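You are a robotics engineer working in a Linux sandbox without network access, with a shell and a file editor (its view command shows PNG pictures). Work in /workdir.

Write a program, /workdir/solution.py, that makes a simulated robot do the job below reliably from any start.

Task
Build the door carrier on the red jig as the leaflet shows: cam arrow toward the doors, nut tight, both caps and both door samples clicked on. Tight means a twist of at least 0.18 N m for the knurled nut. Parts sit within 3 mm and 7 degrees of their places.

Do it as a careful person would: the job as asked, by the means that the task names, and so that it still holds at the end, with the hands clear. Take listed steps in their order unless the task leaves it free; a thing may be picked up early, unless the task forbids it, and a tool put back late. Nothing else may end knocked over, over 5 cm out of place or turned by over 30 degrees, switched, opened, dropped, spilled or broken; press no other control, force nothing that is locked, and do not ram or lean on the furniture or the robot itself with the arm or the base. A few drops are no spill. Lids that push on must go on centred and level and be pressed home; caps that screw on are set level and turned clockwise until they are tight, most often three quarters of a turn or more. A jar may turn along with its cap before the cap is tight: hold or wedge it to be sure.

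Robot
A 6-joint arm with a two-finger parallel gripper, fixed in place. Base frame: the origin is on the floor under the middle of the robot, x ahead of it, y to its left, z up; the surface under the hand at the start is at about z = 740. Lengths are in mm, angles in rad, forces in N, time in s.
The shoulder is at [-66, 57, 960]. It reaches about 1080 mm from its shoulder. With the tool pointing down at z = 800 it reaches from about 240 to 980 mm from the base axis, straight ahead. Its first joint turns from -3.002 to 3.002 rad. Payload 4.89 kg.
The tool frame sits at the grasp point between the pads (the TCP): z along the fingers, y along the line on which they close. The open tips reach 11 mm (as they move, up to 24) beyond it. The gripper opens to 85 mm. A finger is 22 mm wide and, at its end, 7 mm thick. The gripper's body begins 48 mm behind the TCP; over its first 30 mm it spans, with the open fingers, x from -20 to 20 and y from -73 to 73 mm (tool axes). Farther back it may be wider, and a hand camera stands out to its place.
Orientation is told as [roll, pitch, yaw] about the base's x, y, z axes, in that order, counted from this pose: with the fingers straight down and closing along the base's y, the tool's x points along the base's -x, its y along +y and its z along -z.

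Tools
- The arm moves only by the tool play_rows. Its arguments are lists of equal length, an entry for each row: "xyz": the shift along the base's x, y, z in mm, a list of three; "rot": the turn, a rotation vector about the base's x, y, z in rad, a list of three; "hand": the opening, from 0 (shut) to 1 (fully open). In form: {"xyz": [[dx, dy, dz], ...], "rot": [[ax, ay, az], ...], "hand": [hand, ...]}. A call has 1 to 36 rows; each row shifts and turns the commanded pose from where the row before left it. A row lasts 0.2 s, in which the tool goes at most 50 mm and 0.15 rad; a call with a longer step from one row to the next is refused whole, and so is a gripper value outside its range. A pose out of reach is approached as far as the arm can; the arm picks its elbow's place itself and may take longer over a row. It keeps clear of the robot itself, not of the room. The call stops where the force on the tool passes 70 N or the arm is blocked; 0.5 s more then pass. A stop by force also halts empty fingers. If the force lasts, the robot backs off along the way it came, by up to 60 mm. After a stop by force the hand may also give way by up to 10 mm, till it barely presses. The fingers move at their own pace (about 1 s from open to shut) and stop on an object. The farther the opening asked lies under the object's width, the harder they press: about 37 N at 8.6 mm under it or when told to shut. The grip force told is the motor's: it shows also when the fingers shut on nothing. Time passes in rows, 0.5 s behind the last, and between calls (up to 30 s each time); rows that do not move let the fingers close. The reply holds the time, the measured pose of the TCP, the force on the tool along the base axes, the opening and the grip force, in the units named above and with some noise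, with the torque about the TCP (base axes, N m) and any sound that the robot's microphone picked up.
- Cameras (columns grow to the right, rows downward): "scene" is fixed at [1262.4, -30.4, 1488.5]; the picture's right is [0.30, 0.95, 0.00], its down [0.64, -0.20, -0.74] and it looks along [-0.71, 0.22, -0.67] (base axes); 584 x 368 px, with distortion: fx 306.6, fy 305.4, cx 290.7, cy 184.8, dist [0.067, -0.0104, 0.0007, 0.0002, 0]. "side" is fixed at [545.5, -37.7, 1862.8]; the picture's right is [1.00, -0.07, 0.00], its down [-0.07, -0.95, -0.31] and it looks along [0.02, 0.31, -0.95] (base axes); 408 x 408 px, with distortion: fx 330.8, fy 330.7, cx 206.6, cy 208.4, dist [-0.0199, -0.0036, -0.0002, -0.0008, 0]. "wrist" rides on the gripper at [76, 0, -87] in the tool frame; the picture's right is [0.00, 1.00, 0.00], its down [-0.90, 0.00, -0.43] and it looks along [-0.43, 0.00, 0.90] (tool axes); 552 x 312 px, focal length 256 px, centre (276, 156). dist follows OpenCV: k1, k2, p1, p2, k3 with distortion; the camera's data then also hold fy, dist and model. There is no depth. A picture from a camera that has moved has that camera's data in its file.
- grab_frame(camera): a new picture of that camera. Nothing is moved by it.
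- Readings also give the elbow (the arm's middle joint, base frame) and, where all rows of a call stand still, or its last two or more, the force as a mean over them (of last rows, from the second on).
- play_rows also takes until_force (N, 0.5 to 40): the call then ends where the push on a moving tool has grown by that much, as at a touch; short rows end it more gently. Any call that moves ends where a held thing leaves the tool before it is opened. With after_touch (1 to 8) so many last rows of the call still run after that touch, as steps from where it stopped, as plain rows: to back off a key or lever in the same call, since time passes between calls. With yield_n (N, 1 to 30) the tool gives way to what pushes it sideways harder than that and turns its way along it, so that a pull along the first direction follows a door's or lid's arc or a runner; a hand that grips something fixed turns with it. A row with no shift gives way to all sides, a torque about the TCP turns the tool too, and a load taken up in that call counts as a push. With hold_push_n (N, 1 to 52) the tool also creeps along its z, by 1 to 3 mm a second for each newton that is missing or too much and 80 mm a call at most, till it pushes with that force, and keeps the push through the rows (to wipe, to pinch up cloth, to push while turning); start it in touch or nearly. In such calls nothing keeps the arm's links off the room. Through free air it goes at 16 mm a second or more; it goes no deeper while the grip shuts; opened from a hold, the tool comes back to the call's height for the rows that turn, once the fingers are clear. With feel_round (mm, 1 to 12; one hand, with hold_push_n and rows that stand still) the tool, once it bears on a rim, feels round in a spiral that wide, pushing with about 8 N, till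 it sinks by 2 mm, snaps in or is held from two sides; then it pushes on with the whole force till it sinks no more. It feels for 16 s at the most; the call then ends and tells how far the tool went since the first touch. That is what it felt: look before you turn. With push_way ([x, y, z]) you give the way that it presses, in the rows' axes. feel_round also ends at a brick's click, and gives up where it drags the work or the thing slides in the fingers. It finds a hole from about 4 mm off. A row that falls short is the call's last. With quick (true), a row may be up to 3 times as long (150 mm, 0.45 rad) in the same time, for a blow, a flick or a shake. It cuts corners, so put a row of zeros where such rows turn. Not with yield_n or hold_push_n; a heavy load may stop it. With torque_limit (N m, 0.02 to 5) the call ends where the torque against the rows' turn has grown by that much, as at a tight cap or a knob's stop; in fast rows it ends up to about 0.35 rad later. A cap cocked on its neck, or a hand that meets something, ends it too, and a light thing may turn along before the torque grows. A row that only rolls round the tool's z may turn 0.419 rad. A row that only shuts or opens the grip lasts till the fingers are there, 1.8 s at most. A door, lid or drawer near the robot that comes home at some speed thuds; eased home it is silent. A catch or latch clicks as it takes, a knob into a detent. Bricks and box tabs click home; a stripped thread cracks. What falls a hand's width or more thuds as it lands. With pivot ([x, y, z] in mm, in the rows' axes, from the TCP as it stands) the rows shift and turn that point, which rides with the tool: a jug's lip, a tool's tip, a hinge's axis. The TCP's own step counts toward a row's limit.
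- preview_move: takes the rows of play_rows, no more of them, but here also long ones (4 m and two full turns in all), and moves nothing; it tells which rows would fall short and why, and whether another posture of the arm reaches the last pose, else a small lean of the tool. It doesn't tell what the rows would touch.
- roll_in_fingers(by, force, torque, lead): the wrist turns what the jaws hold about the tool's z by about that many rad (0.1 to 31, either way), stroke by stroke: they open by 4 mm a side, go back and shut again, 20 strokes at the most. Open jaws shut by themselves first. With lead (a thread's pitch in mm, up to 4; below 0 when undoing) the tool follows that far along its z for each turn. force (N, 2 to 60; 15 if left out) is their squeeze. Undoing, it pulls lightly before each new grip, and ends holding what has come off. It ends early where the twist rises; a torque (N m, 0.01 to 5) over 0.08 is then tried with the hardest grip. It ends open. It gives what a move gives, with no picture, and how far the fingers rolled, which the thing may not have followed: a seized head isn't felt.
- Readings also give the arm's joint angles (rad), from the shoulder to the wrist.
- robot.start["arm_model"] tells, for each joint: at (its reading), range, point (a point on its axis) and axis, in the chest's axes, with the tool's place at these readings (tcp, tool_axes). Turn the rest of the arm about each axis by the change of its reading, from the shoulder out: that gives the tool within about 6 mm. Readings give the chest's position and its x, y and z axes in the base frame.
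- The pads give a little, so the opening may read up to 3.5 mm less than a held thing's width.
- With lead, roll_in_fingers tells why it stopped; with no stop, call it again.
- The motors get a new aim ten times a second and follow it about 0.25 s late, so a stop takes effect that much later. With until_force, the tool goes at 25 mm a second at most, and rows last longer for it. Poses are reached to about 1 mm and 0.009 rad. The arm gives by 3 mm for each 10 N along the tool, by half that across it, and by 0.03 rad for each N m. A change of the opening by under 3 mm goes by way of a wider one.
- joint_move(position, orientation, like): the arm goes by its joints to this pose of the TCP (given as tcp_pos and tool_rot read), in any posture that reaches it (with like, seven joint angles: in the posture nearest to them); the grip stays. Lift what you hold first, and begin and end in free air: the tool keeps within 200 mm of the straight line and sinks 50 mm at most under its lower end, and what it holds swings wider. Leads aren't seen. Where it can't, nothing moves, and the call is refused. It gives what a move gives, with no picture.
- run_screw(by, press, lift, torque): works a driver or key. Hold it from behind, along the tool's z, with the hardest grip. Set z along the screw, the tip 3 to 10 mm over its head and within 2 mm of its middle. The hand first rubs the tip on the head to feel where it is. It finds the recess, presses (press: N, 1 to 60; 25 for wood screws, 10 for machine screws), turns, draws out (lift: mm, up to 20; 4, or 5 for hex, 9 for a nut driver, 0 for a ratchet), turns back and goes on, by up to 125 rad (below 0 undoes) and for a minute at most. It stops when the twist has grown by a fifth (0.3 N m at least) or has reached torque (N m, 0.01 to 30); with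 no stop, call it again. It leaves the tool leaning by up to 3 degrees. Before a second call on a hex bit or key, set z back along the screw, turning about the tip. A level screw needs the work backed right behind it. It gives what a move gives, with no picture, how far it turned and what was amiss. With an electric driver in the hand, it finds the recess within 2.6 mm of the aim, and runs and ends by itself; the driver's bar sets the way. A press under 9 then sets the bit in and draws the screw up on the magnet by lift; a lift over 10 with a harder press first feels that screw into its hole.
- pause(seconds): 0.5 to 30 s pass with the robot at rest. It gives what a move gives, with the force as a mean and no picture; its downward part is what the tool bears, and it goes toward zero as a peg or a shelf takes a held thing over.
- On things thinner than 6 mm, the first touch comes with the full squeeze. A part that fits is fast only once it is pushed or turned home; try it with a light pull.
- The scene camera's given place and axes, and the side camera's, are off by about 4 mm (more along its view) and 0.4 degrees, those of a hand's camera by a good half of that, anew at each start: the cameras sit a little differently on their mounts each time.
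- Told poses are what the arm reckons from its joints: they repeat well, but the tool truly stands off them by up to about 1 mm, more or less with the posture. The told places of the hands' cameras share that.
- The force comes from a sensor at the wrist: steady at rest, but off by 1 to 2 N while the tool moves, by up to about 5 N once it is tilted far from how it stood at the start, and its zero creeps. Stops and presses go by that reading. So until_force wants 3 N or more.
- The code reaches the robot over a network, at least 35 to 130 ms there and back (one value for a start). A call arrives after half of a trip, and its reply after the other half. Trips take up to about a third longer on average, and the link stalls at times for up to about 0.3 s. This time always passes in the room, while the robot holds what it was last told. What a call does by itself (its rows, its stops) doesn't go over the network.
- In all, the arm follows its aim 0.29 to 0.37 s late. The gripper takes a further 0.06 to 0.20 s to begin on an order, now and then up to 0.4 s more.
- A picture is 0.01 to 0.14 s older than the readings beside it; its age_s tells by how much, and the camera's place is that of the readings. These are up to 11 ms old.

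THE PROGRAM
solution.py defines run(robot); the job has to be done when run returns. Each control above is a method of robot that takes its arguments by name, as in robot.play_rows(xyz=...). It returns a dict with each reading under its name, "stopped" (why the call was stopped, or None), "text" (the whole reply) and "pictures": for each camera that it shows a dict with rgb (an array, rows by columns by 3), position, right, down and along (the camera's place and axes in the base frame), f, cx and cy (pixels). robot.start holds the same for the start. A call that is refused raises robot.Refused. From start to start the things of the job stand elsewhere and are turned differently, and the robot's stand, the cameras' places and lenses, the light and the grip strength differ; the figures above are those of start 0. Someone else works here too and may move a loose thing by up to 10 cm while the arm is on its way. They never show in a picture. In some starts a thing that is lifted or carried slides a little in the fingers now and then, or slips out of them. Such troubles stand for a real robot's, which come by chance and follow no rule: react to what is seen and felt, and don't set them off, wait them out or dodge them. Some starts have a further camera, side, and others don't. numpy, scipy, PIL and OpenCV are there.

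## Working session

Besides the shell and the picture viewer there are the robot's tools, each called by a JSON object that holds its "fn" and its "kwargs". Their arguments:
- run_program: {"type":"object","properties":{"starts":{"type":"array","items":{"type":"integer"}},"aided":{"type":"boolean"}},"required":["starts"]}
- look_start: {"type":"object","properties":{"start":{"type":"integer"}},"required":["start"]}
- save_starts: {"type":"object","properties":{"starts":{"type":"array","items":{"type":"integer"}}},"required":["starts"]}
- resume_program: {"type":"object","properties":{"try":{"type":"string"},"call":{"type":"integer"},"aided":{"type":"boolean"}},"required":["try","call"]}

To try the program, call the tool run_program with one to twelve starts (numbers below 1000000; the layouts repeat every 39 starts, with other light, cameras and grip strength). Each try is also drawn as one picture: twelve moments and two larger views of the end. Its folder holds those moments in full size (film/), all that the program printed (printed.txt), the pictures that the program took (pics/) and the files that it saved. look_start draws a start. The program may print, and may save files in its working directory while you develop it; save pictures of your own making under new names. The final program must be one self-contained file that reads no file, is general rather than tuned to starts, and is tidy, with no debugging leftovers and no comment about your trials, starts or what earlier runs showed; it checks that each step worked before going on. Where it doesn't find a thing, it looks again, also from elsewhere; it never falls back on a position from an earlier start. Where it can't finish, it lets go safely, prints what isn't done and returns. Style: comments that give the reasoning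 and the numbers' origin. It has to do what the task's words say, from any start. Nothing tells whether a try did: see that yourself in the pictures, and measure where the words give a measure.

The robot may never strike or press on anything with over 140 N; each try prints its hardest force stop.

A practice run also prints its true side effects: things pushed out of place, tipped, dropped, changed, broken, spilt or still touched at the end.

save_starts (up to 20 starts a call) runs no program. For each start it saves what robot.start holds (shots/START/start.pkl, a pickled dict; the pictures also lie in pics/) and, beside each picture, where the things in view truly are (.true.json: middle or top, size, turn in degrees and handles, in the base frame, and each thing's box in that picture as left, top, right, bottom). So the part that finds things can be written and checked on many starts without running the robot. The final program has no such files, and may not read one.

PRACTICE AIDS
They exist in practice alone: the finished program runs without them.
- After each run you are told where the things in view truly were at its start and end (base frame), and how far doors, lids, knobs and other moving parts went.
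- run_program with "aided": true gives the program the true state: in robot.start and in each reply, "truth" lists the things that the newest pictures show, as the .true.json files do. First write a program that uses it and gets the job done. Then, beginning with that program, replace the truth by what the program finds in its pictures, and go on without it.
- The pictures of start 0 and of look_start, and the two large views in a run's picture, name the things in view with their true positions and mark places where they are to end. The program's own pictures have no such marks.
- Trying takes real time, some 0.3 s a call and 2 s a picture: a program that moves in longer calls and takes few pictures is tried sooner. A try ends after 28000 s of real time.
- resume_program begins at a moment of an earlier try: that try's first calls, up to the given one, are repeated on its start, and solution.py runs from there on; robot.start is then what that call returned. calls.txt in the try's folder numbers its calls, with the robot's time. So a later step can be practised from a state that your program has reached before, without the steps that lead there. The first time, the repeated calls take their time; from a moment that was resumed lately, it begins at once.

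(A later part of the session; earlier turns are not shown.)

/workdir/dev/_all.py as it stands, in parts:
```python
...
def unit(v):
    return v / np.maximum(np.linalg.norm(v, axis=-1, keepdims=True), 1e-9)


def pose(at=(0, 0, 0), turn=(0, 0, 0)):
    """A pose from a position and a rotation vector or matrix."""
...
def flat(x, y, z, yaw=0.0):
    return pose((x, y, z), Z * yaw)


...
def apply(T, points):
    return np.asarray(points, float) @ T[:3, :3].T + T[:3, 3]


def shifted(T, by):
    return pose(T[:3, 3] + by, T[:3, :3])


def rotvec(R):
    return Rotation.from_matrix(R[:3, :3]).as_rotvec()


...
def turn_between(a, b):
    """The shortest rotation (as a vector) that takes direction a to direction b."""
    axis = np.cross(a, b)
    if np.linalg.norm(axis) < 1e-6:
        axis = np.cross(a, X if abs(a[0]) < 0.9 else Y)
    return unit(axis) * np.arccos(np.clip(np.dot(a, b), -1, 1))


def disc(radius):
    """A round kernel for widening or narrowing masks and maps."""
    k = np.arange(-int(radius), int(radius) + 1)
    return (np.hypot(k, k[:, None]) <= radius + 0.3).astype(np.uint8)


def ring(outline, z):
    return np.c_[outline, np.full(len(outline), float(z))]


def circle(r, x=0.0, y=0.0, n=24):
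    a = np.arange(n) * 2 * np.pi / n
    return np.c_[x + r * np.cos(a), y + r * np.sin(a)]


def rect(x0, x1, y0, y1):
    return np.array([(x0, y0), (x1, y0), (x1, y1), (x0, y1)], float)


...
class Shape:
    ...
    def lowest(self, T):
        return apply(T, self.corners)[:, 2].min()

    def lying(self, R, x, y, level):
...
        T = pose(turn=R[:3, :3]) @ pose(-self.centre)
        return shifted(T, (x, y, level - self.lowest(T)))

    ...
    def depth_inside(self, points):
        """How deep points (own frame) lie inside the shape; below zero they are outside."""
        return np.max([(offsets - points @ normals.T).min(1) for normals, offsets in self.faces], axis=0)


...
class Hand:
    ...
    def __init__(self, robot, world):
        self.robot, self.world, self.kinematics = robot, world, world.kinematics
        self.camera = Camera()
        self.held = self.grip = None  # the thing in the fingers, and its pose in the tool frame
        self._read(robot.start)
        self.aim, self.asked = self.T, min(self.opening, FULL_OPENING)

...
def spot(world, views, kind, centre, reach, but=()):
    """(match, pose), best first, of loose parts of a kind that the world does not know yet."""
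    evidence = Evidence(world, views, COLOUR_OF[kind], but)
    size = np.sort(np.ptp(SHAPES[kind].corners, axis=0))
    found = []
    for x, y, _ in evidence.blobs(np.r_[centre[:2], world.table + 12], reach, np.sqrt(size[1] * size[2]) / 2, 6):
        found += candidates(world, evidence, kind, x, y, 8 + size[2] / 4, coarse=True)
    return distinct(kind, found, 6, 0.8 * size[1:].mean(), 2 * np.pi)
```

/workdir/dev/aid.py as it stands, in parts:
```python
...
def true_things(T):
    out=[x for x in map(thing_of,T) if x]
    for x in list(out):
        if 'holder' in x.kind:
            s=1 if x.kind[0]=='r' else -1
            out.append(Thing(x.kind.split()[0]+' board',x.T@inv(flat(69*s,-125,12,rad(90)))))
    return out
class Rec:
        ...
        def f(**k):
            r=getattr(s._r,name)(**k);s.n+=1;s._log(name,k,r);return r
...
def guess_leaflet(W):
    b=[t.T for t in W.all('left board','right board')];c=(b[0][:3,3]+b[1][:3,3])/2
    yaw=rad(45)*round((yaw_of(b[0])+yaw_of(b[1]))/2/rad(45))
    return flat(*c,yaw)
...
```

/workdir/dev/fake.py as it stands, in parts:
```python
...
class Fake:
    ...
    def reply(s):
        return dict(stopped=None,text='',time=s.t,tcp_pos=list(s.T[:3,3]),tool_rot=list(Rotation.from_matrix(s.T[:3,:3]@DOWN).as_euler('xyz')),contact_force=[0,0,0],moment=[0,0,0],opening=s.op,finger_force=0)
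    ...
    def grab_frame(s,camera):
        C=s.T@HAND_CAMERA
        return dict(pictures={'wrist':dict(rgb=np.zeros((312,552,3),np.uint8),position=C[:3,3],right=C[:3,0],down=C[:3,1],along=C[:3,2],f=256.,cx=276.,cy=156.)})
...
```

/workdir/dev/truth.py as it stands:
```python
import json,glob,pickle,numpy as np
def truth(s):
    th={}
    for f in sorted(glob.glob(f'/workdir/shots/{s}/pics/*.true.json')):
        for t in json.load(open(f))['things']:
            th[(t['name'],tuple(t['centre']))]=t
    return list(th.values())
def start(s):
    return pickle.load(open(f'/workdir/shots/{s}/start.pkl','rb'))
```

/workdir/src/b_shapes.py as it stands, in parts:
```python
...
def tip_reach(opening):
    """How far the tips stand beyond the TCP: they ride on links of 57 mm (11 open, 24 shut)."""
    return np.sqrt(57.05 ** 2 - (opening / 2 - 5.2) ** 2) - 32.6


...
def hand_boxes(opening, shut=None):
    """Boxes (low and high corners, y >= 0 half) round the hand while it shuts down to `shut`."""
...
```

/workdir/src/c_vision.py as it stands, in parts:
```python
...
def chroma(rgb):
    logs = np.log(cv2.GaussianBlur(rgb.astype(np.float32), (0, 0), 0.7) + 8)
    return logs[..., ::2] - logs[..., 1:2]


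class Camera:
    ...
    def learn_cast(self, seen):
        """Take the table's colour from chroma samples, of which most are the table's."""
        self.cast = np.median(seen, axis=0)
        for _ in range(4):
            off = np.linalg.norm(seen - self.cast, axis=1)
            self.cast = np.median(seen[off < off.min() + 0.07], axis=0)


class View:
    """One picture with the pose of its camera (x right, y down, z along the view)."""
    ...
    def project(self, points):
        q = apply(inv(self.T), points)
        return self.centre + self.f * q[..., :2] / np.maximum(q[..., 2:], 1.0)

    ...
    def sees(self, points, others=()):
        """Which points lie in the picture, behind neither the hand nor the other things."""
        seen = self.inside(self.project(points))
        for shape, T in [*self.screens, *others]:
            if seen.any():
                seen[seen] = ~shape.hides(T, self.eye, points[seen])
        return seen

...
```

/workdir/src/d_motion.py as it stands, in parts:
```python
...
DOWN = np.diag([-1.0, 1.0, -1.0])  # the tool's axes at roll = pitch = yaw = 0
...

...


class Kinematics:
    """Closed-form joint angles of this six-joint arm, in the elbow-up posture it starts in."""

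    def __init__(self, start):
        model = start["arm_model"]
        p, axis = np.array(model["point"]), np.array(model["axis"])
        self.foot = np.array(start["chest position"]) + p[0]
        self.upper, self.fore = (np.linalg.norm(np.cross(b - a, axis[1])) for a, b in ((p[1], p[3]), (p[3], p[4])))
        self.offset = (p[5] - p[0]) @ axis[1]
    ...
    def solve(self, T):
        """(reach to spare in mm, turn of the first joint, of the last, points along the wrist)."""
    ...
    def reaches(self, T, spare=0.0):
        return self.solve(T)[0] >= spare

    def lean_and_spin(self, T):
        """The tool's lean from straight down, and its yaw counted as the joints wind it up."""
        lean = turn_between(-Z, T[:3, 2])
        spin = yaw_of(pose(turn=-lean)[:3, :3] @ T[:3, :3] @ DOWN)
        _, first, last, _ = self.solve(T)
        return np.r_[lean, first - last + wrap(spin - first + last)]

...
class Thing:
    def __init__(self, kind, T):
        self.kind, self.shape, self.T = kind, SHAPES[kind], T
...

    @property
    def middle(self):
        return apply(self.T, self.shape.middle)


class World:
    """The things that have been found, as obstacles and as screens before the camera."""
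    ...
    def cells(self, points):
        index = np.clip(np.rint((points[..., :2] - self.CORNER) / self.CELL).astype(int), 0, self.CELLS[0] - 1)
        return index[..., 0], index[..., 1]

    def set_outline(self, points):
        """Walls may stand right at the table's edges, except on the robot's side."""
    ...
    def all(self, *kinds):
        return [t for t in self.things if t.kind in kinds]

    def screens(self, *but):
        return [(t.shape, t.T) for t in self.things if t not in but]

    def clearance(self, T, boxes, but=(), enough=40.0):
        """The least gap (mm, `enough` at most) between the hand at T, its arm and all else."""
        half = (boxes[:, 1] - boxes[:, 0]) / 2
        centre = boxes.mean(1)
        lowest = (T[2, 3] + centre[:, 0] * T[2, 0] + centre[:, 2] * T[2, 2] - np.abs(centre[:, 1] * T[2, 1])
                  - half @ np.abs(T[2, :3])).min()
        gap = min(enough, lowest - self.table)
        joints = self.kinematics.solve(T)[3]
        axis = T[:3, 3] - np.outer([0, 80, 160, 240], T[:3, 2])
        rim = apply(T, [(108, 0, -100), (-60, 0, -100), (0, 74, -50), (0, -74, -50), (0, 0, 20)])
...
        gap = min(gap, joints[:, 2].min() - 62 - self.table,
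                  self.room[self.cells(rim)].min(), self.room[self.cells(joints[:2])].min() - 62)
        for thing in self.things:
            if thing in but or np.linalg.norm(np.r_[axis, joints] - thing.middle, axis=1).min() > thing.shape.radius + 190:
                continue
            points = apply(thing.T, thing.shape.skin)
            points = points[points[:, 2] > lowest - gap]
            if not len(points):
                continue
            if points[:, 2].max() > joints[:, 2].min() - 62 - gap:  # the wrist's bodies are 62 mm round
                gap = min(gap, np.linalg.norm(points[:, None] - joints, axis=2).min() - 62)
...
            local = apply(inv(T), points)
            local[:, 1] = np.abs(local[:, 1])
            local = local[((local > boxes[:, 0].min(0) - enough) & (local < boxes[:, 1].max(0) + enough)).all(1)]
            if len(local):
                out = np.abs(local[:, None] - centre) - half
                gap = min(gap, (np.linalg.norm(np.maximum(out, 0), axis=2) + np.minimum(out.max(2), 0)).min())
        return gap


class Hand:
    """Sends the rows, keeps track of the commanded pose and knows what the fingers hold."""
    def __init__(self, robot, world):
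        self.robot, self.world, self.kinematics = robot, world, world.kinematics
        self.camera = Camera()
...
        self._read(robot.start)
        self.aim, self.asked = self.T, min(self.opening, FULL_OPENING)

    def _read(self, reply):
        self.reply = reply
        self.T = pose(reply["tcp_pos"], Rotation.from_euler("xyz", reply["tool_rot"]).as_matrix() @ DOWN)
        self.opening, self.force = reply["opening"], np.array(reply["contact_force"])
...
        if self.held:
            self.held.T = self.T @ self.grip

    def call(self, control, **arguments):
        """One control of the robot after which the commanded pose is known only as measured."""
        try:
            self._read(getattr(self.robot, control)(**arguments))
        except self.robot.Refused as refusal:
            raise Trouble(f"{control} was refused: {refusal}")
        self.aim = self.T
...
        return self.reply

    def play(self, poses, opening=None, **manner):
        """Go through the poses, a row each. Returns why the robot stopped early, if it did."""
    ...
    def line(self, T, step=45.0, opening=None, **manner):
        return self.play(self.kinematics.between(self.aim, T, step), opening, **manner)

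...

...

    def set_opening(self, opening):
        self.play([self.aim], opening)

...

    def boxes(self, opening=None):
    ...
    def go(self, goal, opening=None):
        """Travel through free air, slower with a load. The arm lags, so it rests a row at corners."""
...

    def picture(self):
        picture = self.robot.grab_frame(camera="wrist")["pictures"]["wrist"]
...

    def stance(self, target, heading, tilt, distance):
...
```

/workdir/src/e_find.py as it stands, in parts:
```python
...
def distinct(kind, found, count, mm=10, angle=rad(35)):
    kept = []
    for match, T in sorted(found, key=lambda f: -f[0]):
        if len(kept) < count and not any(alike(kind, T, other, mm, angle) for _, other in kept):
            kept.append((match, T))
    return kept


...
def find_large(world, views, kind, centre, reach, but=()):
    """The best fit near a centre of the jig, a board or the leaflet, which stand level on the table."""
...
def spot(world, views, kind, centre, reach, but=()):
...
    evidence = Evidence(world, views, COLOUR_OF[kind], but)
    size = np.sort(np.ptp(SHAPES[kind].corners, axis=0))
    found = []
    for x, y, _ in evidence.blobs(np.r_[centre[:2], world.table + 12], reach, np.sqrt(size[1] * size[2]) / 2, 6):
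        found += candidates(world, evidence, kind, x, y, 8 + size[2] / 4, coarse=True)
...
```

```bash
cd /workdir && python - <<'E'
p='/workdir/src/d_motion.py';s=open(p).read()
s=s.replace('''class Kinematics:''','''class Dropped(Trouble):
    """What the fingers held has slipped out of them."""


class Kinematics:''')
s=s.replace('''        self.built = False
''','''        self.built = False  # whether it sits in its place on the jig
''')
s=s.replace('''            local = apply(inv(T), points)
            local[:, 1]''','''            if np.linalg.norm(T[:3, 3] - thing.middle) < thing.shape.radius + 60:  # corners slip between skin points
                gap = min(gap, -thing.shape.depth_inside(apply(inv(thing.T) @ T, tips)).max())
            local = apply(inv(T), points)
            local[:, 1]''')
s=s.replace('''        gap = min(gap, joints[:, 2].min() - 62 - self.table,
''','''        tips = np.array([(x, sign * y, boxes[0, 1, 2]) for x in (-11, 11) for y in boxes[0, :, 1] for sign in (-1, 1)])
        gap = min(gap, joints[:, 2].min() - 62 - self.table,
''')
s=s.replace('''        self.held = self.grip = None  # the thing in the fingers, and its pose in the tool frame
''','''        self.held = self.grip = self.width = None  # the thing in the fingers, its pose in the tool frame, its width
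        self.heard = ""  # the sounds since this was last emptied
''')
s=s.replace('''        if self.held:
            self.held.T = self.T @ self.grip
''','''        self.heard += str(reply.get("heard") or "")
        if self.held:
            self.held.T = self.T @ self.grip
''')
s=s.replace('''        self.aim = self.T
        return self.reply
''','''        self.aim = self.T
        if self.held and ("left the tool" in (self.reply["stopped"] or "") or self.opening < self.width - 6):
            kind, self.held = self.held.kind, None
            raise Dropped(f"the {kind} slipped out of the fingers")
        return self.reply
''')
s=s.replace('''    def set_opening(self, opening):
        self.play([self.aim], opening)
''','''    def touch(self, shift, force=6.0):
        """Move straight until the push has grown by `force`. Returns whether it did."""
        return bool(self.line(shifted(self.aim, shift), max(2.0, np.linalg.norm(shift) / 30), until_force=force))

    def set_opening(self, opening):
        self.play([self.aim], opening)

    def rise(self, height):
        """Go straight up to that height over the table, or as near to it as the arm reaches."""
        for z in np.arange(self.world.table + height, self.aim[2, 3], -20):
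            above = shifted(self.aim, Z * (z - self.aim[2, 3]))
            if self.kinematics.reaches(above):
                return self.line(above, 30)
''')
s=s.replace('''    def picture(self):
        picture = self.robot.grab_frame(camera="wrist")["pictures"]["wrist"]
        return View(picture, self.camera, self.opening)
''','''    def picture(self):
        picture = self.robot.grab_frame(camera="wrist")["pictures"]["wrist"]
        return View(picture, self.camera, self.opening)
''')
open(p,'w').write(s)
p='/workdir/src/e_find.py';s=open(p).read()
s=s.replace('''    return distinct(kind, found, 6, 0.8 * size[1:].mean(), 2 * np.pi)
''','''    found = [(match + 0.5 * fit(SHAPES[kind], T, views, [2, 2, 0, 0, 0, 0.15], world.screens(*but)).score, T)
             for match, T in distinct(kind, found, 5, 0.8 * size[1:].mean(), 2 * np.pi) if match > 0.18]
    return [T for rating, T in sorted(found, key=lambda f: -f[0]) if rating > 0.35]
''').replace('"""(match, pose), best first, of loose parts of a kind that the world does not know yet."""','"""Rough poses, likeliest first, of loose parts of a kind that the world does not know yet."""')
open(p,'w').write(s)
E
cat > src/g_grasp.py <<'E'


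# ======================================================================================
# Choosing how to hold a part
# ======================================================================================

def holder_handles(side):
    return [(Y, 44.8, [(28, -6.5 * side, 14), (40, -6.5 * side, 14), (16, -6.5 * side, 14)]),
            (Z, 27.0, [(25, 0, 13.5), (25, -8 * side, 13.5), (25, 8 * side, 13.5)])]


# Opposite faces to grip: closing axis, width, and points between them (the best first).
# A door is held by its panel: fingers on the block would meet the holder before the click.
HANDLES = {
    "arm": [(Y, 36.0, [(90, 0, -8.5), (64, 0, 0.7), (150, 0, -15.7)]),
            (unit(np.array([22, 0, 62.2])), 11.8, [(90, 0, -8.5), (90, 10, -8.5), (90, -10, -8.5)])],
    "left holder": holder_handles(-1),
    "right holder": holder_handles(1),
    "door": [(Y, 22.4, [(25.5, -6.6, 88), (-25.5, -6.6, 88)]), (X, 25.0, [(0, 15, 86.5)]),
             (Y, 17.8, [(47, -8.9, 88), (-47, -8.9, 88), (48, -8.9, 50), (-48, -8.9, 50), (0, -8.9, 12)])],
    "damper": [(Y, 14.0, [(0, 0, 13), (0, 0, 9), (12, 0, 13), (-12, 0, 13)]), (Z, 18.0, [(0, 0, 9)]),
               (X, 50.0, [(0, 3.5, 13.5), (0, -3.5, 13.5)])],
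    "cam": [(flat(0, 0, 0, rad(turn))[:3, 1], 56.0, [(0, 0, 6), (0, 0, 8)]) for turn in (0, 15, -15, 30, -30)]
           + [(Z, 12.0, [(-18, 0, 6), (0, 18, 6), (0, -18, 6)])],
    "nut": [(Y, 33.0, [(0, 0, 7.5), (0, 0, 10)])],
    "bush": [(Y, 26.0, [(0, 0, 4), (0, 0, 5.3)])],
    "cap": [(Y, 20.0, [(0, 0, 7), (0, 0, 9.5)])],
}
STAND_OFF = 45.0  # mm back along the fingers, where the hand looks once more


class Grasp:
    """The tool's pose G in the part's frame. `depth`: how far the tips reach past the point."""

    def __init__(self, kind, R, width, point, depth, offset, rank):
        self.kind, self.width = kind, width
        self.G = pose(point + R @ (offset, 0, depth - tip_reach(width)), R)
        self.tips = apply(self.G, ring(rect(-11, 11, -width / 2 - 7, width / 2 + 7), tip_reach(width)))
        self.cost = 0.4 * rank + 2.5 / depth + (offset / 9) ** 2

    @functools.cached_property
    def clear(self):
        """Whether the hand gets there and shuts without meeting the rest of the part."""
        shape = SHAPES[self.kind]
        points = np.abs(apply(inv(self.G), np.r_[shape.skin, shape.points]) + (0, 0, 500)) - (0, 0, 500)
        return not any(((points[:, 0] < max(-low[0], high[0]) + 1) & (points[:, 1] > low[1]) & (points[:, 1] < high[1] + 1)
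                        & (points[:, 2] < high[2] + 1)).any() for low, high in hand_boxes(self.width + 12, self.width + 1.6))


@functools.lru_cache(None)
def grasps(kind):
    """For each way of turning the tool round the part, the grasps with that turn, best first."""
    groups = []
    for closing, width, points in HANDLES[kind]:
        first = unit(np.cross(closing, np.cross(closing, Z if abs(closing[2]) < 0.9 else Y)))
        for angle, sign in itertools.product(rad(np.arange(0, 360, 15)), (1, -1)):
            approach = apply(pose(turn=closing * angle), first)
            R = np.array([np.cross(sign * closing, approach), sign * closing, approach]).T
            groups.append(sorted((Grasp(kind, R, width, np.array(point, float), depth, offset, rank)
                                  for rank, point in enumerate(points) for depth in (2, 2.7, 3.5, 5, 8, 10)
                                  for offset in (0, 4, -4, 8, -8)), key=lambda g: g.cost))
    return groups


def lean_of(T):
    return np.arccos(np.clip(-T[2, 2], -1, 1))


def spins(kind, T, step=15):
    return [T @ flat(0, 0, 0, a) for a in rad(np.arange(0, 360 if kind in ROUND else 1, step))]


@functools.lru_cache(None)
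def comes_to_rest(kind, up):
    """Which direction of a part points up in the end, if it is let go with `up` pointing up."""
    shape, up = SHAPES[kind], unit(np.array(up))
    for _ in range(60):
        near = np.r_[[up], apply(pose(turn=turn_between(Z, up)), unit(ring(circle(0.05, n=12), 1)))]
        heights = ((shape.centre - shape.corners) @ near.T).max(0)
        if heights.min() > heights[0] - 0.05:
            break
        up = near[heights.argmin()]
    return up


class Visit:
    """How the hand gets to a pose and away: how wide it opens, and the free pose it starts from."""

    def __init__(self, cost, T, opening, outside):
        self.cost, self.T, self.opening, self.outside = cost, T, opening, outside


class Planner:
    """Chooses the grasp for a part, so that it suits both where it lies and where it is to go."""

    def __init__(self, hand):
        self.hand, self.world, self.kinematics = hand, hand.world, hand.kinematics

    def visit(self, thing, T, width, margins):
        """The best Visit to the tool pose T, opening by one of the margins on each side, or None."""
        def gap(shift, enough):
            return self.world.clearance(shifted(T, shift), boxes, [thing], enough)

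        if not self.kinematics.reaches(T, 2):
            return None
        back, best = -T[:3, 2], None
        for k, margin in enumerate(margins):
            opening = min(width + 2 * margin, FULL_OPENING)
            boxes = hand_boxes(opening, width)
            if best and best.cost < 0.5 * k or gap(0 * Z, 1) < 0.5:
                continue
            beside = min(gap(shift + 4 * Z, 4) for shift in (0 * Z, 15 * back, 30 * back))
            for far in (STAND_OFF, 110) if beside > 0.5 else ():
                if (self.kinematics.reaches(shifted(T, far * back), 2) and self.kinematics.reaches(shifted(T, far * back + 25 * Z))
                        and min(gap(far * back + up * Z, 4) for up in (0, 40, 90)) > 3):
                    cost = 0.5 * k + 0.5 * (4 - beside) + (far > STAND_OFF)
                    if not best or cost < best.cost:
                        best = Visit(cost, T, opening, shifted(T, far * back))
                    break
        return best

    def choose(self, thing, turns, place, shunned=()):
        """The cheapest (pose of the part, grasp, visit to pick, result of `place`), or None.

        turns(R): the cost of ending with the tool turned so in the part's frame, None if it can't.
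        place(grasp): the Visit at the far end, or None. `shunned`: tool poses that failed.
        """
        floor = max(thing.shape.lowest(thing.T), self.world.table)
        now = self.kinematics.lean_and_spin(self.hand.aim)[3]
        options, placed = [], {}
        for group in grasps(thing.kind):
            ends = [(T, T @ group[0].G) for T in spins(thing.kind, thing.T)]
            ends = [(T, A) for T, A in ends if lean_of(A) < rad(64) and self.kinematics.reaches(A, -8)]
            far_cost = turns(group[0].G) if ends else None
            for T, A in ends if far_cost is not None else ():
                cost = far_cost + 2.2 * lean_of(A) ** 2 + 0.08 * abs(self.kinematics.lean_and_spin(A)[3] - now)
                cost += 3 * any(np.linalg.norm(rotvec(A @ inv(B))) < rad(20) for B in shunned)
                options.append((cost, T, group))
        best = None
        for cost, T, group in sorted(options, key=lambda o: o[0])[:260]:
            tried = 0
            for grasp in group:
                if tried == 3 or best and cost + grasp.cost > best[0]:
                    break
                if apply(T, grasp.tips)[:, 2].min() < floor + 1 or placed.get(grasp, True) is None or not grasp.clear:
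                    continue
                if grasp not in placed:
                    placed[grasp] = place(grasp)
                if placed[grasp]:
                    tried += 1
                    pick = self.visit(thing, T @ grasp.G, grasp.width, (6.5, 3.5))
                    if pick and (not best or cost + grasp.cost + pick.cost + placed[grasp].cost < best[0]):
                        best = cost + grasp.cost + pick.cost + placed[grasp].cost, T, grasp, pick, placed[grasp]
        return best

    def seat_visit(self, thing, step, G, width):
        """The best Visit that puts the part, held as G says, into its seat. Sets .seat on it."""
        best, foot = None, self.kinematics.foot
        ways = [(S, S @ G) for S in spins(thing.kind, step.seat(), 22.5)]
        ways = [(S, B, 0.1 * abs(self.kinematics.solve(B)[2])) for S, B in ways
                if self.kinematics.reaches(shifted(B, -step.way() * (step.entry + 22)))]
        for S, B, cost in sorted(ways, key=lambda w: w[2]):
            visit = self.visit(thing, B, width, (4, 2.5)) if not best or cost < best.cost else None
            if visit and (not best or visit.cost + cost < best.cost):
                best, visit.cost, visit.seat = visit, visit.cost + cost, S
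        return best

    def direct(self, thing, step, shunned=()):
        """A grasp that takes the part straight to its seat."""
        def turns(G):
            lean = lean_of(G)
            reached = lean < rad(47) and any(self.kinematics.reaches(S @ G, -8) for S in spins(thing.kind, step.seat(), 45))
            return 4 * lean ** 2 if reached else None

        def place(grasp):
            if grasp.tips[:, 2].min() >= step.floor:
                return self.seat_visit(thing, step, grasp.G, grasp.width)
        return self.choose(thing, turns, place, shunned)

    def free_spots(self, thing):
        """Places on the table with room round them, in easy reach, the roomiest and nearest first."""
        world = self.world
        free = (world.heights([0], [thing])[0] <= world.table) & (world.top > 0)
        room = world.CELL * cv2.distanceTransform(ndimage.binary_opening(free, disc(3)).astype(np.uint8), cv2.DIST_L2, 5)
        xy = world.CORNER + world.CELL * np.argwhere(room > thing.shape.radius + 12)
        out = np.linalg.norm(xy - self.kinematics.foot[:2], axis=1)
        rating = (np.minimum(room[world.cells(xy)], thing.shape.radius + 85) - 0.05 * np.linalg.norm(xy - thing.middle[:2], axis=1)
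                  - np.maximum(np.abs(out - 600) - 170, 0))
        spots = []
        while len(spots) < 5 and len(xy):
            spots.append(xy[rating.argmax()])
            far = np.linalg.norm(xy - spots[-1], axis=1) > 90
            xy, rating = xy[far], rating[far]
        return spots

    def tipping(self, kind, G):
        """(cost, lean) at which to let go of a part, so that it comes to lie as upright as can be."""
        options = []
        for lean in rad(np.arange(-55, 56, 11)):
            up = (G @ inv(pose(turn=Y * lean) @ pose(turn=DOWN)))[:3, 2]
            end = comes_to_rest(kind, tuple(up.round(3)))
            fall = turn_between(end, up)
            farther = apply(pose(turn=unit(fall) * rad(10)), up)  # it must still get there from 10 degrees farther off
            if np.linalg.norm(fall) < rad(8) or comes_to_rest(kind, tuple(farther.round(3))) @ end > 0.95:
                left = np.arccos(np.clip(abs(end[2]) if kind in TWO_FACED else end[2], -1, 1))
                options.append((3 * max(left - 0.2, 0) + 2.5 * fall @ fall + 2 * lean ** 2, lean))
        return min(options, default=(None, None))

    def table_visit(self, thing, G, width, lean, spots):
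        """The best Visit that lays the part, held as G says, on a free spot."""
        best = None
        for k, (x, y) in enumerate(spots):
            for yaw in rad(np.arange(0, 360, 30)):
                R = flat(0, 0, 0, yaw) @ pose(turn=Y * lean) @ pose(turn=DOWN) @ inv(G)
                B = thing.shape.lying(R, x, y, self.world.table) @ G
                lacking = self.world.table + 1 - apply(B, [(11, 0, tip_reach(width)), (-11, 0, tip_reach(width))])[:, 2].min()
                cost = 0.15 * k + 0.1 * abs(self.kinematics.solve(B)[2]) + 0.3 * max(lacking, 0)
                if lacking < 4 and (not best or cost < best.cost):
                    visit = self.visit(thing, shifted(B, Z * max(lacking, 0)), width, (5,))
                    if visit and (not best or visit.cost + cost < best.cost):
                        best, visit.cost = visit, visit.cost + cost
            if best and best.cost < 0.15 * k + 0.6:
                break
        return best

    def by_way_of_table(self, thing, shunned=()):
        """A grasp that lays the part down elsewhere, more upright than it is if it isn't."""
        spots = self.free_spots(thing)
        tipping = functools.lru_cache(None)(lambda R: self.tipping(thing.kind, pose(turn=np.reshape(R, (3, 3)))))

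        def place(grasp):
            return self.table_visit(thing, grasp.G, grasp.width, tipping(tuple(grasp.G[:3, :3].flat))[1], spots)
        return self.choose(thing, lambda G: tipping(tuple(G[:3, :3].flat))[0], place, shunned)
E
cat > src/h_steps.py <<'E'


# ======================================================================================
# The leaflet's steps
# ======================================================================================

class Step:
    """One part to put on.

    base: the step whose part carries the seat; place: the seat in that part's frame;
    entry: how far before the seat the part first meets something; along: the way it goes in;
    floor: the height on the part below which fingers would meet what lies round the seat.
    """

    def __init__(self, kind, name, base=None, place=None, entry=0.0, floor=-np.inf, along=-Z):
        self.kind, self.name, self.base, self.place = kind, name, base, place
        self.entry, self.floor, self.along = entry, floor, along
        self.part = None

    def seat(self):
        return self.base.part.T @ self.place

    def way(self):
        return self.seat()[:3, :3] @ self.along


def leaflet_steps(jig):
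    """The parts in the leaflet's order. Heights follow from the stack of parts under each."""
    def pair(kind, base, place, **more):
        return {side: Step(kind.format(word), f"{word} {kind.split()[-1]}", base[side], place(side), **more)
                for side, word in SIDES.items()}

    stand = Step("jig", "jig")
    stand.part = jig
    on_jig = dict.fromkeys(SIDES, stand)
    arms = pair("arm", on_jig, arm_seat, entry=17)
    dampers = pair("damper", on_jig, lambda side: flat(33 * side, 44.7, 100, rad(90 - 90 * side)), entry=9, floor=9.4)
    cam = Step("cam", "cam", stand, flat(0, 0, 112.8, rad(-90)), entry=26, floor=1)
    nut = Step("nut", "nut", stand, flat(0, 0, 124.8), entry=14, floor=2)
    bushes = pair("bush", arms, lambda side: flat(182, 0, -9.5), entry=46, floor=1)
    holders = pair("{} holder", arms, lambda side: flat(182, 0, -1.5, rad(-90 * side)), entry=38, floor=3)
    caps = pair("cap", arms, lambda side: flat(182, 0, 26.8), entry=10, floor=1)
    doors = pair("door", holders, lambda side: flat(85.7, 0, -74.6, rad(90)), entry=27, along=Y)
    return [*arms.values(), *dampers.values(), cam, nut, *bushes.values(), *holders.values(), *caps.values(), *doors.values()]
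E
cat > dev/feas.py <<'E'
from aid import *
import truth as tr
def world_of(s):
    st=dict(tr.start(s));st['truth']=tr.truth(s);K=Kinematics(st);W=World(K);W.things=true_things(st['truth'])
    B=guess_leaflet(W);W.set_outline(apply(B,ring(rect(-600,600,-230,560),0)))
    V=[View(p) for c,p in st['pictures'].items() if c!='wrist'];P=apply(B,ring(np.random.default_rng(0).uniform((-550,-200),(550,300),(3000,2)),0))
    for v in V:
        x,y=v.project(P[v.sees(P)]).astype(int).T;c=chroma(v.rgb)[y,x];v.camera.learn_cast(c[np.argsort(c[:,0]-c[:,1])[:len(c)//2]])
    T=find_large(W,V,'leaflet',W.all('jig')[0].middle,500)
    if T is None: print(s,'no leaflet')
    else: W.things.append(Thing('leaflet',T))
    class R: start=st
    return W,Hand(R,W)
if __name__=='__main__':
  for s in map(int,sys.argv[1:]):
    W,H=world_of(s);P=Planner(H);out=[];t0=time.time()
    for t in W.things:
        if t.shape.radius<40: t.T[2,3]=740 if t.T[2,3]<746 else 752 if t.T[2,3]>751 else t.T[2,3]
    for step in leaflet_steps(W.all('jig')[0]):
        t=min([t for t in W.all(step.kind) if not t.built],key=lambda t:np.linalg.norm(t.middle-step.seat()[:3,3]))
        b=P.direct(t,step)
        if not b: out.append('NO:'+step.name+('(stage %s)'%bool(P.by_way_of_table(t))))
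        elif b[0]>2.2 or lean_of(b[3].T)>.1: out.append('%s %.1f l%.0f/%.0f'%(step.name,b[0],np.degrees(lean_of(b[3].T)),np.degrees(lean_of(b[4].T))))
        t.T=step.seat();t.built=True;step.part=t
        if step.kind=='door':
            g=min(-u.shape.depth_inside(apply(inv(u.T)@shifted(t.T,-step.way()*k),t.shape.skin)).max() for u in W.all('leaflet','left board','right board') for k in (0,30,50))
            if g<12: out.append('doorgap %.0f'%g)
    print(s,'; '.join(out),round(time.time()-t0),flush=True)
E
cd dev; python feas.py $(seq 0 2 38) > /tmp/o1 2>&1 & python feas.py $(seq 1 2 38) > /tmp/o2 2>&1; wait; cat /tmp/o1 /tmp/o2 | sort -n
```

```text
    t=min([t for t in W.all(step.kind) if not t.built],key=lambda t:np.linalg.norm(t.middle-step.seat()[:3,3]))
  File "/workdir/dev/feas.py", line 20, in <module>
0 right cap 1.3 l15/15 8
Traceback (most recent call last):
ValueError: min() iterable argument is empty
1 nut 1.4 l15/15; right cap 2.8 l30/30; right door 0.9 l15/15 12
3 cam 1.6 l15/15 5
5 right cap 3.8 l30/30; doorgap -14 10
7 right damper 2.0 l15/15; left damper 4.0 l30/30; NO:nut(stage False); right door 3.1 l30/30 7
9 cam 1.8 l15/15; right bush 2.4 l15/15; left cap 2.8 l30/30 6
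11 nut 3.6 l30/30; right bush 6.0 l30/30; right holder 1.2 l15/15; right cap 1.3 l15/15; NO:right door(stage True); doorgap -47; NO:left door(stage True); doorgap -15 8
13 left damper 6.1 l30/30 5
15 NO:left damper(stage False); left bush 2.4 l15/15 8
17  4
19 NO:left damper(stage True); nut 1.4 l15/15; NO:left cap(stage False); left door 1.9 l15/15; doorgap -14 13
21 right door 0.9 l15/15 3
23 right damper 2.0 l15/15; left door 1.0 l15/15 4
25 NO:left damper(stage True); left cap 2.6 l15/15 7
27 cam 1.7 l15/15; NO:right bush(stage False); right door 0.9 l15/15 11
29 left cap 2.2 l15/15; right door 0.9 l15/15 5
31 NO:right damper(stage True); cam 1.7 l15/15; right bush 5.7 l30/30 8
33 NO:nut(stage False); right door 1.0 l15/15 9
35 right damper 1.9 l15/15; left damper 3.9 l30/30; nut 1.3 l15/15; left bush 2.4 l15/15; right cap 1.3 l15/15; right door 3.1 l30/30 4
37 NO:left damper(stage False); right bush 4.0 l30/30; left cap 2.9 l30/30 13
```

```bash
cd /workdir; ls; wc -l src/*.py dev/*.py; cat src/a_geometry.py
```

```text
dev
pics
runs
shots
solution.py
src
start0
v
   231 src/a_geometry.py
   190 src/b_shapes.py
   269 src/c_vision.py
   371 src/d_motion.py
   251 src/e_find.py
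   233 src/g_grasp.py
    44 src/h_steps.py
  1589 dev/_all.py
    56 dev/aid.py
    56 dev/base.py
    17 dev/closetest.py
    18 dev/data.py
    42 dev/dims.py
    40 dev/dims2.py
    87 dev/exp1.py
    10 dev/exp2.py
    21 dev/exp3.py
    88 dev/exp4.py
    21 dev/exp5.py
    23 dev/fake.py
    28 dev/feas.py
    28 dev/fitjig.py
    36 dev/fitparts.py
    22 dev/fitsmall.py
    19 dev/geo.py
    23 dev/ja.py
    12 dev/ja2.py
    12 dev/ja3.py
    19 dev/ja4.py
    25 dev/lib.py
    13 dev/show.py
    42 dev/t1.py
     9 dev/t2.py
    11 dev/t3.py
    13 dev/t4.py
    11 dev/t5.py
     8 dev/t6.py
     9 dev/truth.py
  3997 total
import functools
import itertools

import cv2
import numpy as np
from scipy import ndimage
from scipy.spatial import ConvexHull
from scipy.spatial.transform import Rotation

cv2.setNumThreads(1)


# ======================================================================================
# Poses (4 x 4 matrices, mm) and shapes
# ======================================================================================

X, Y, Z = np.eye(3)
rad = np.radians


def unit(v):
    return v / np.maximum(np.linalg.norm(v, axis=-1, keepdims=True), 1e-9)


def pose(at=(0, 0, 0), turn=(0, 0, 0)):
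    """A pose from a position and a rotation vector or matrix."""
    T = np.eye(4)
    turn = np.asarray(turn, float)
    T[:3, :3] = turn if turn.ndim == 2 else cv2.Rodrigues(turn)[0]
    T[:3, 3] = at
    return T


def flat(x, y, z, yaw=0.0):
    return pose((x, y, z), Z * yaw)


def inv(T):
    return pose(-T[:3, :3].T @ T[:3, 3], T[:3, :3].T)


def apply(T, points):
    return np.asarray(points, float) @ T[:3, :3].T + T[:3, 3]


def shifted(T, by):
    return pose(T[:3, 3] + by, T[:3, :3])


def rotvec(R):
    return Rotation.from_matrix(R[:3, :3]).as_rotvec()


def yaw_of(T):
    return np.arctan2(T[1, 0], T[0, 0])


def tilt_of(T):
    return np.arccos(np.clip(T[2, 2], -1, 1))


def wrap(angle):
    return (angle + np.pi) % (2 * np.pi) - np.pi


def turn_between(a, b):
    """The shortest rotation (as a vector) that takes direction a to direction b."""
    axis = np.cross(a, b)
    if np.linalg.norm(axis) < 1e-6:
        axis = np.cross(a, X if abs(a[0]) < 0.9 else Y)
    return unit(axis) * np.arccos(np.clip(np.dot(a, b), -1, 1))


def disc(radius):
    """A round kernel for widening or narrowing masks and maps."""
    k = np.arange(-int(radius), int(radius) + 1)
    return (np.hypot(k, k[:, None]) <= radius + 0.3).astype(np.uint8)


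def ring(outline, z):
    return np.c_[outline, np.full(len(outline), float(z))]


def circle(r, x=0.0, y=0.0, n=24):
    a = np.arange(n) * 2 * np.pi / n
    return np.c_[x + r * np.cos(a), y + r * np.sin(a)]


def rect(x0, x1, y0, y1):
    return np.array([(x0, y0), (x1, y0), (x1, y1), (x0, y1)], float)


def mirrored(right_half):
    half = np.array(right_half, float)
    return np.r_[half, half[::-1] * (-1, 1)]


def prism(outline, z0, z1):
    """A convex solid is kept as its two end rings, corner by corner."""
    return np.array([ring(outline, z0), ring(outline, z1)])


def box(x0, x1, y0, y1, z0, z1):
    return prism(rect(x0, x1, y0, y1), z0, z1)


def faces(solid):
    """Outward normals and offsets of a solid's side faces, then of its two ends."""
    low, high = solid
    middle = solid.mean(axis=(0, 1))
    side = np.cross(np.roll(high, -1, 0) - low, high - np.roll(low, -1, 0))
    end = np.cross(low - low.mean(0), np.roll(low, -1, 0) - low.mean(0)).sum(0)
    normals = unit(np.r_[side, [end, end]])
    points = np.r_[low, [low[0], high[0]]]
    normals *= np.sign(((points - middle) * normals).sum(1))[:, None]
    return normals, (normals * points).sum(1)


def hidden(eye, points, normals, offsets):
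    """Which points a convex solid hides from the eye (clipping of the lines of sight)."""
    room = offsets - 0.15 - points @ normals.T
    rate = (eye - points) @ normals.T
    t = room / np.where(np.abs(rate) < 1e-9, 1e-9, rate)
    enter = np.where(rate < 0, t, 0).max(1)
    leave = np.where(rate >= 0, t, 1).min(1)
    return enter < leave


class Shape:
    """Convex solids plus flat marks (hole rims, labels), sampled along their edges.

    Solids in `bulk` hide things and stand in the way, but their edges are not matched.
    A mark is (closed outline, normal of the face it lies on).
    """

    def __init__(self, solids, marks=(), bulk=(), step=2.5):
        self.solids = list(solids) + list(bulk)
        self.faces = [faces(s) for s in self.solids]
        self.corners = np.concatenate([s.reshape(-1, 3) for s in self.solids])
        self.middle = (self.corners.min(0) + self.corners.max(0)) / 2
        self.radius = np.linalg.norm(self.corners - self.middle, axis=1).max()
        rows = [np.zeros((0, 12))]
        for k, (low, high) in enumerate(solids):
            normals, n, edges = self.faces[k][0], len(low), []
            for i in range(n):
                j = (i + 1) % n
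                edges += [(low[i], low[j], normals[i], normals[n]),
                          (high[i], high[j], normals[i], normals[n + 1]),
                          (low[j], high[j], normals[i], normals[j])]
            samples = self._sample(edges, step)
            for other, (normals, offsets) in enumerate(self.faces):
                if other != k:  # a joint between two solids shows no edge
                    samples = samples[(samples[:, :3] @ normals.T - offsets).max(1) > 0.3]
            rows.append(samples)
        unmarked = sum(map(len, rows))
        for outline, normal in marks:
            edges = [(a, b, normal, normal) for a, b in zip(outline, np.roll(outline, -1, 0))]
            rows.append(self._sample(edges, step / 2))
        self.points, self.along, self.side_a, self.side_b = np.split(np.concatenate(rows), 4, axis=1)
        self.marked = np.arange(len(self.points)) >= unmarked
        # Facets of a round side show an edge only where they form the outline.
        self.smooth = ((self.side_a * self.side_b).sum(1) > 0.9) & ~self.marked

    def skin(self):
        """Points on the surface, close enough that no finger fits between them."""
        step = 4.0 if self.radius < 60 else 6.0 if self.radius < 240 else 14.0
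        return np.concatenate([self._skin(s, step) for s in self.solids])

    def centre(self):
        """The centre of mass, taking all solids to be equally dense."""
        pieces = []
        for solid in self.solids:
            corners = solid.reshape(-1, 3)
            pieces += [np.r_[face, [corners.mean(0)]] for face in corners[ConvexHull(corners).simplices]]
        return np.average(np.mean(pieces, 1), 0, np.abs(np.linalg.det(np.diff(pieces, axis=1))))

    def lowest(self, T):
        return apply(T, self.corners)[:, 2].min()

    def lying(self, R, x, y, level):
        """The pose, turned by R, that touches the level and has its centre over (x, y)."""
        T = pose(turn=R[:3, :3]) @ pose(-self.centre)
        return shifted(T, (x, y, level - self.lowest(T)))

    @staticmethod
    def _sample(edges, step):
        rows = []
        for a, b, side_a, side_b in edges:
            n = max(1, round(np.linalg.norm(b - a) / step))
            points = a + np.outer((np.arange(n) + 0.5) / n, b - a)
            rows.append(np.c_[points, np.tile(np.r_[unit(b - a), side_a, side_b], (n, 1))])
        return np.concatenate(rows)

    @staticmethod
    def _skin(solid, step):
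        low, high = solid
        lines = []
        for t in np.linspace(0, 1, int(np.linalg.norm(high - low, axis=1).max() / step) + 2):
            loop = low + t * (high - low)
            middle = loop.mean(0)
            inward = int(np.linalg.norm(loop - middle, axis=1).max() / step) + 1 if t in (0, 1) else 1
            for k in range(inward):
                a = loop + (middle - loop) * k / inward
                for p, q in zip(a, np.roll(a, -1, 0)):
                    lines.append(np.linspace(p, q, int(np.linalg.norm(q - p) / step) + 1, endpoint=False))
        points = np.concatenate(lines)
        return points[np.unique(np.round(points * 1.5 / step), axis=0, return_index=True)[1]]

    def hides(self, T, eye, points):
        """Which points (base frame) this shape, standing at T, hides from the eye."""
        back = inv(T)
        eye, points = apply(back, eye), apply(back, points)
        sight = unit(points - eye)
        near = np.flatnonzero(np.linalg.norm(np.cross(self.middle - eye, sight), axis=1) < self.radius)
        out = np.zeros(len(points), bool)
        for normals, offsets in self.faces if len(near) else ():
            out[near] |= hidden(eye, points[near], normals, offsets)
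        return out

    def visible(self, T, eye):
        """Indices of the edge samples that can show from the eye."""
        sight = unit(apply(inv(T), eye) - self.points)
        a, b = (sight * self.side_a).sum(1), (sight * self.side_b).sum(1)
        index = np.flatnonzero(np.where(self.smooth, a * b < 0, np.maximum(a, b) > 0.05))
        return index[~self.hides(T, eye, apply(T, self.points[index]))]

    def depth_inside(self, points):
        """How deep points (own frame) lie inside the shape; below zero they are outside."""
        return np.max([(offsets - points @ normals.T).min(1) for normals, offsets in self.faces], axis=0)
```

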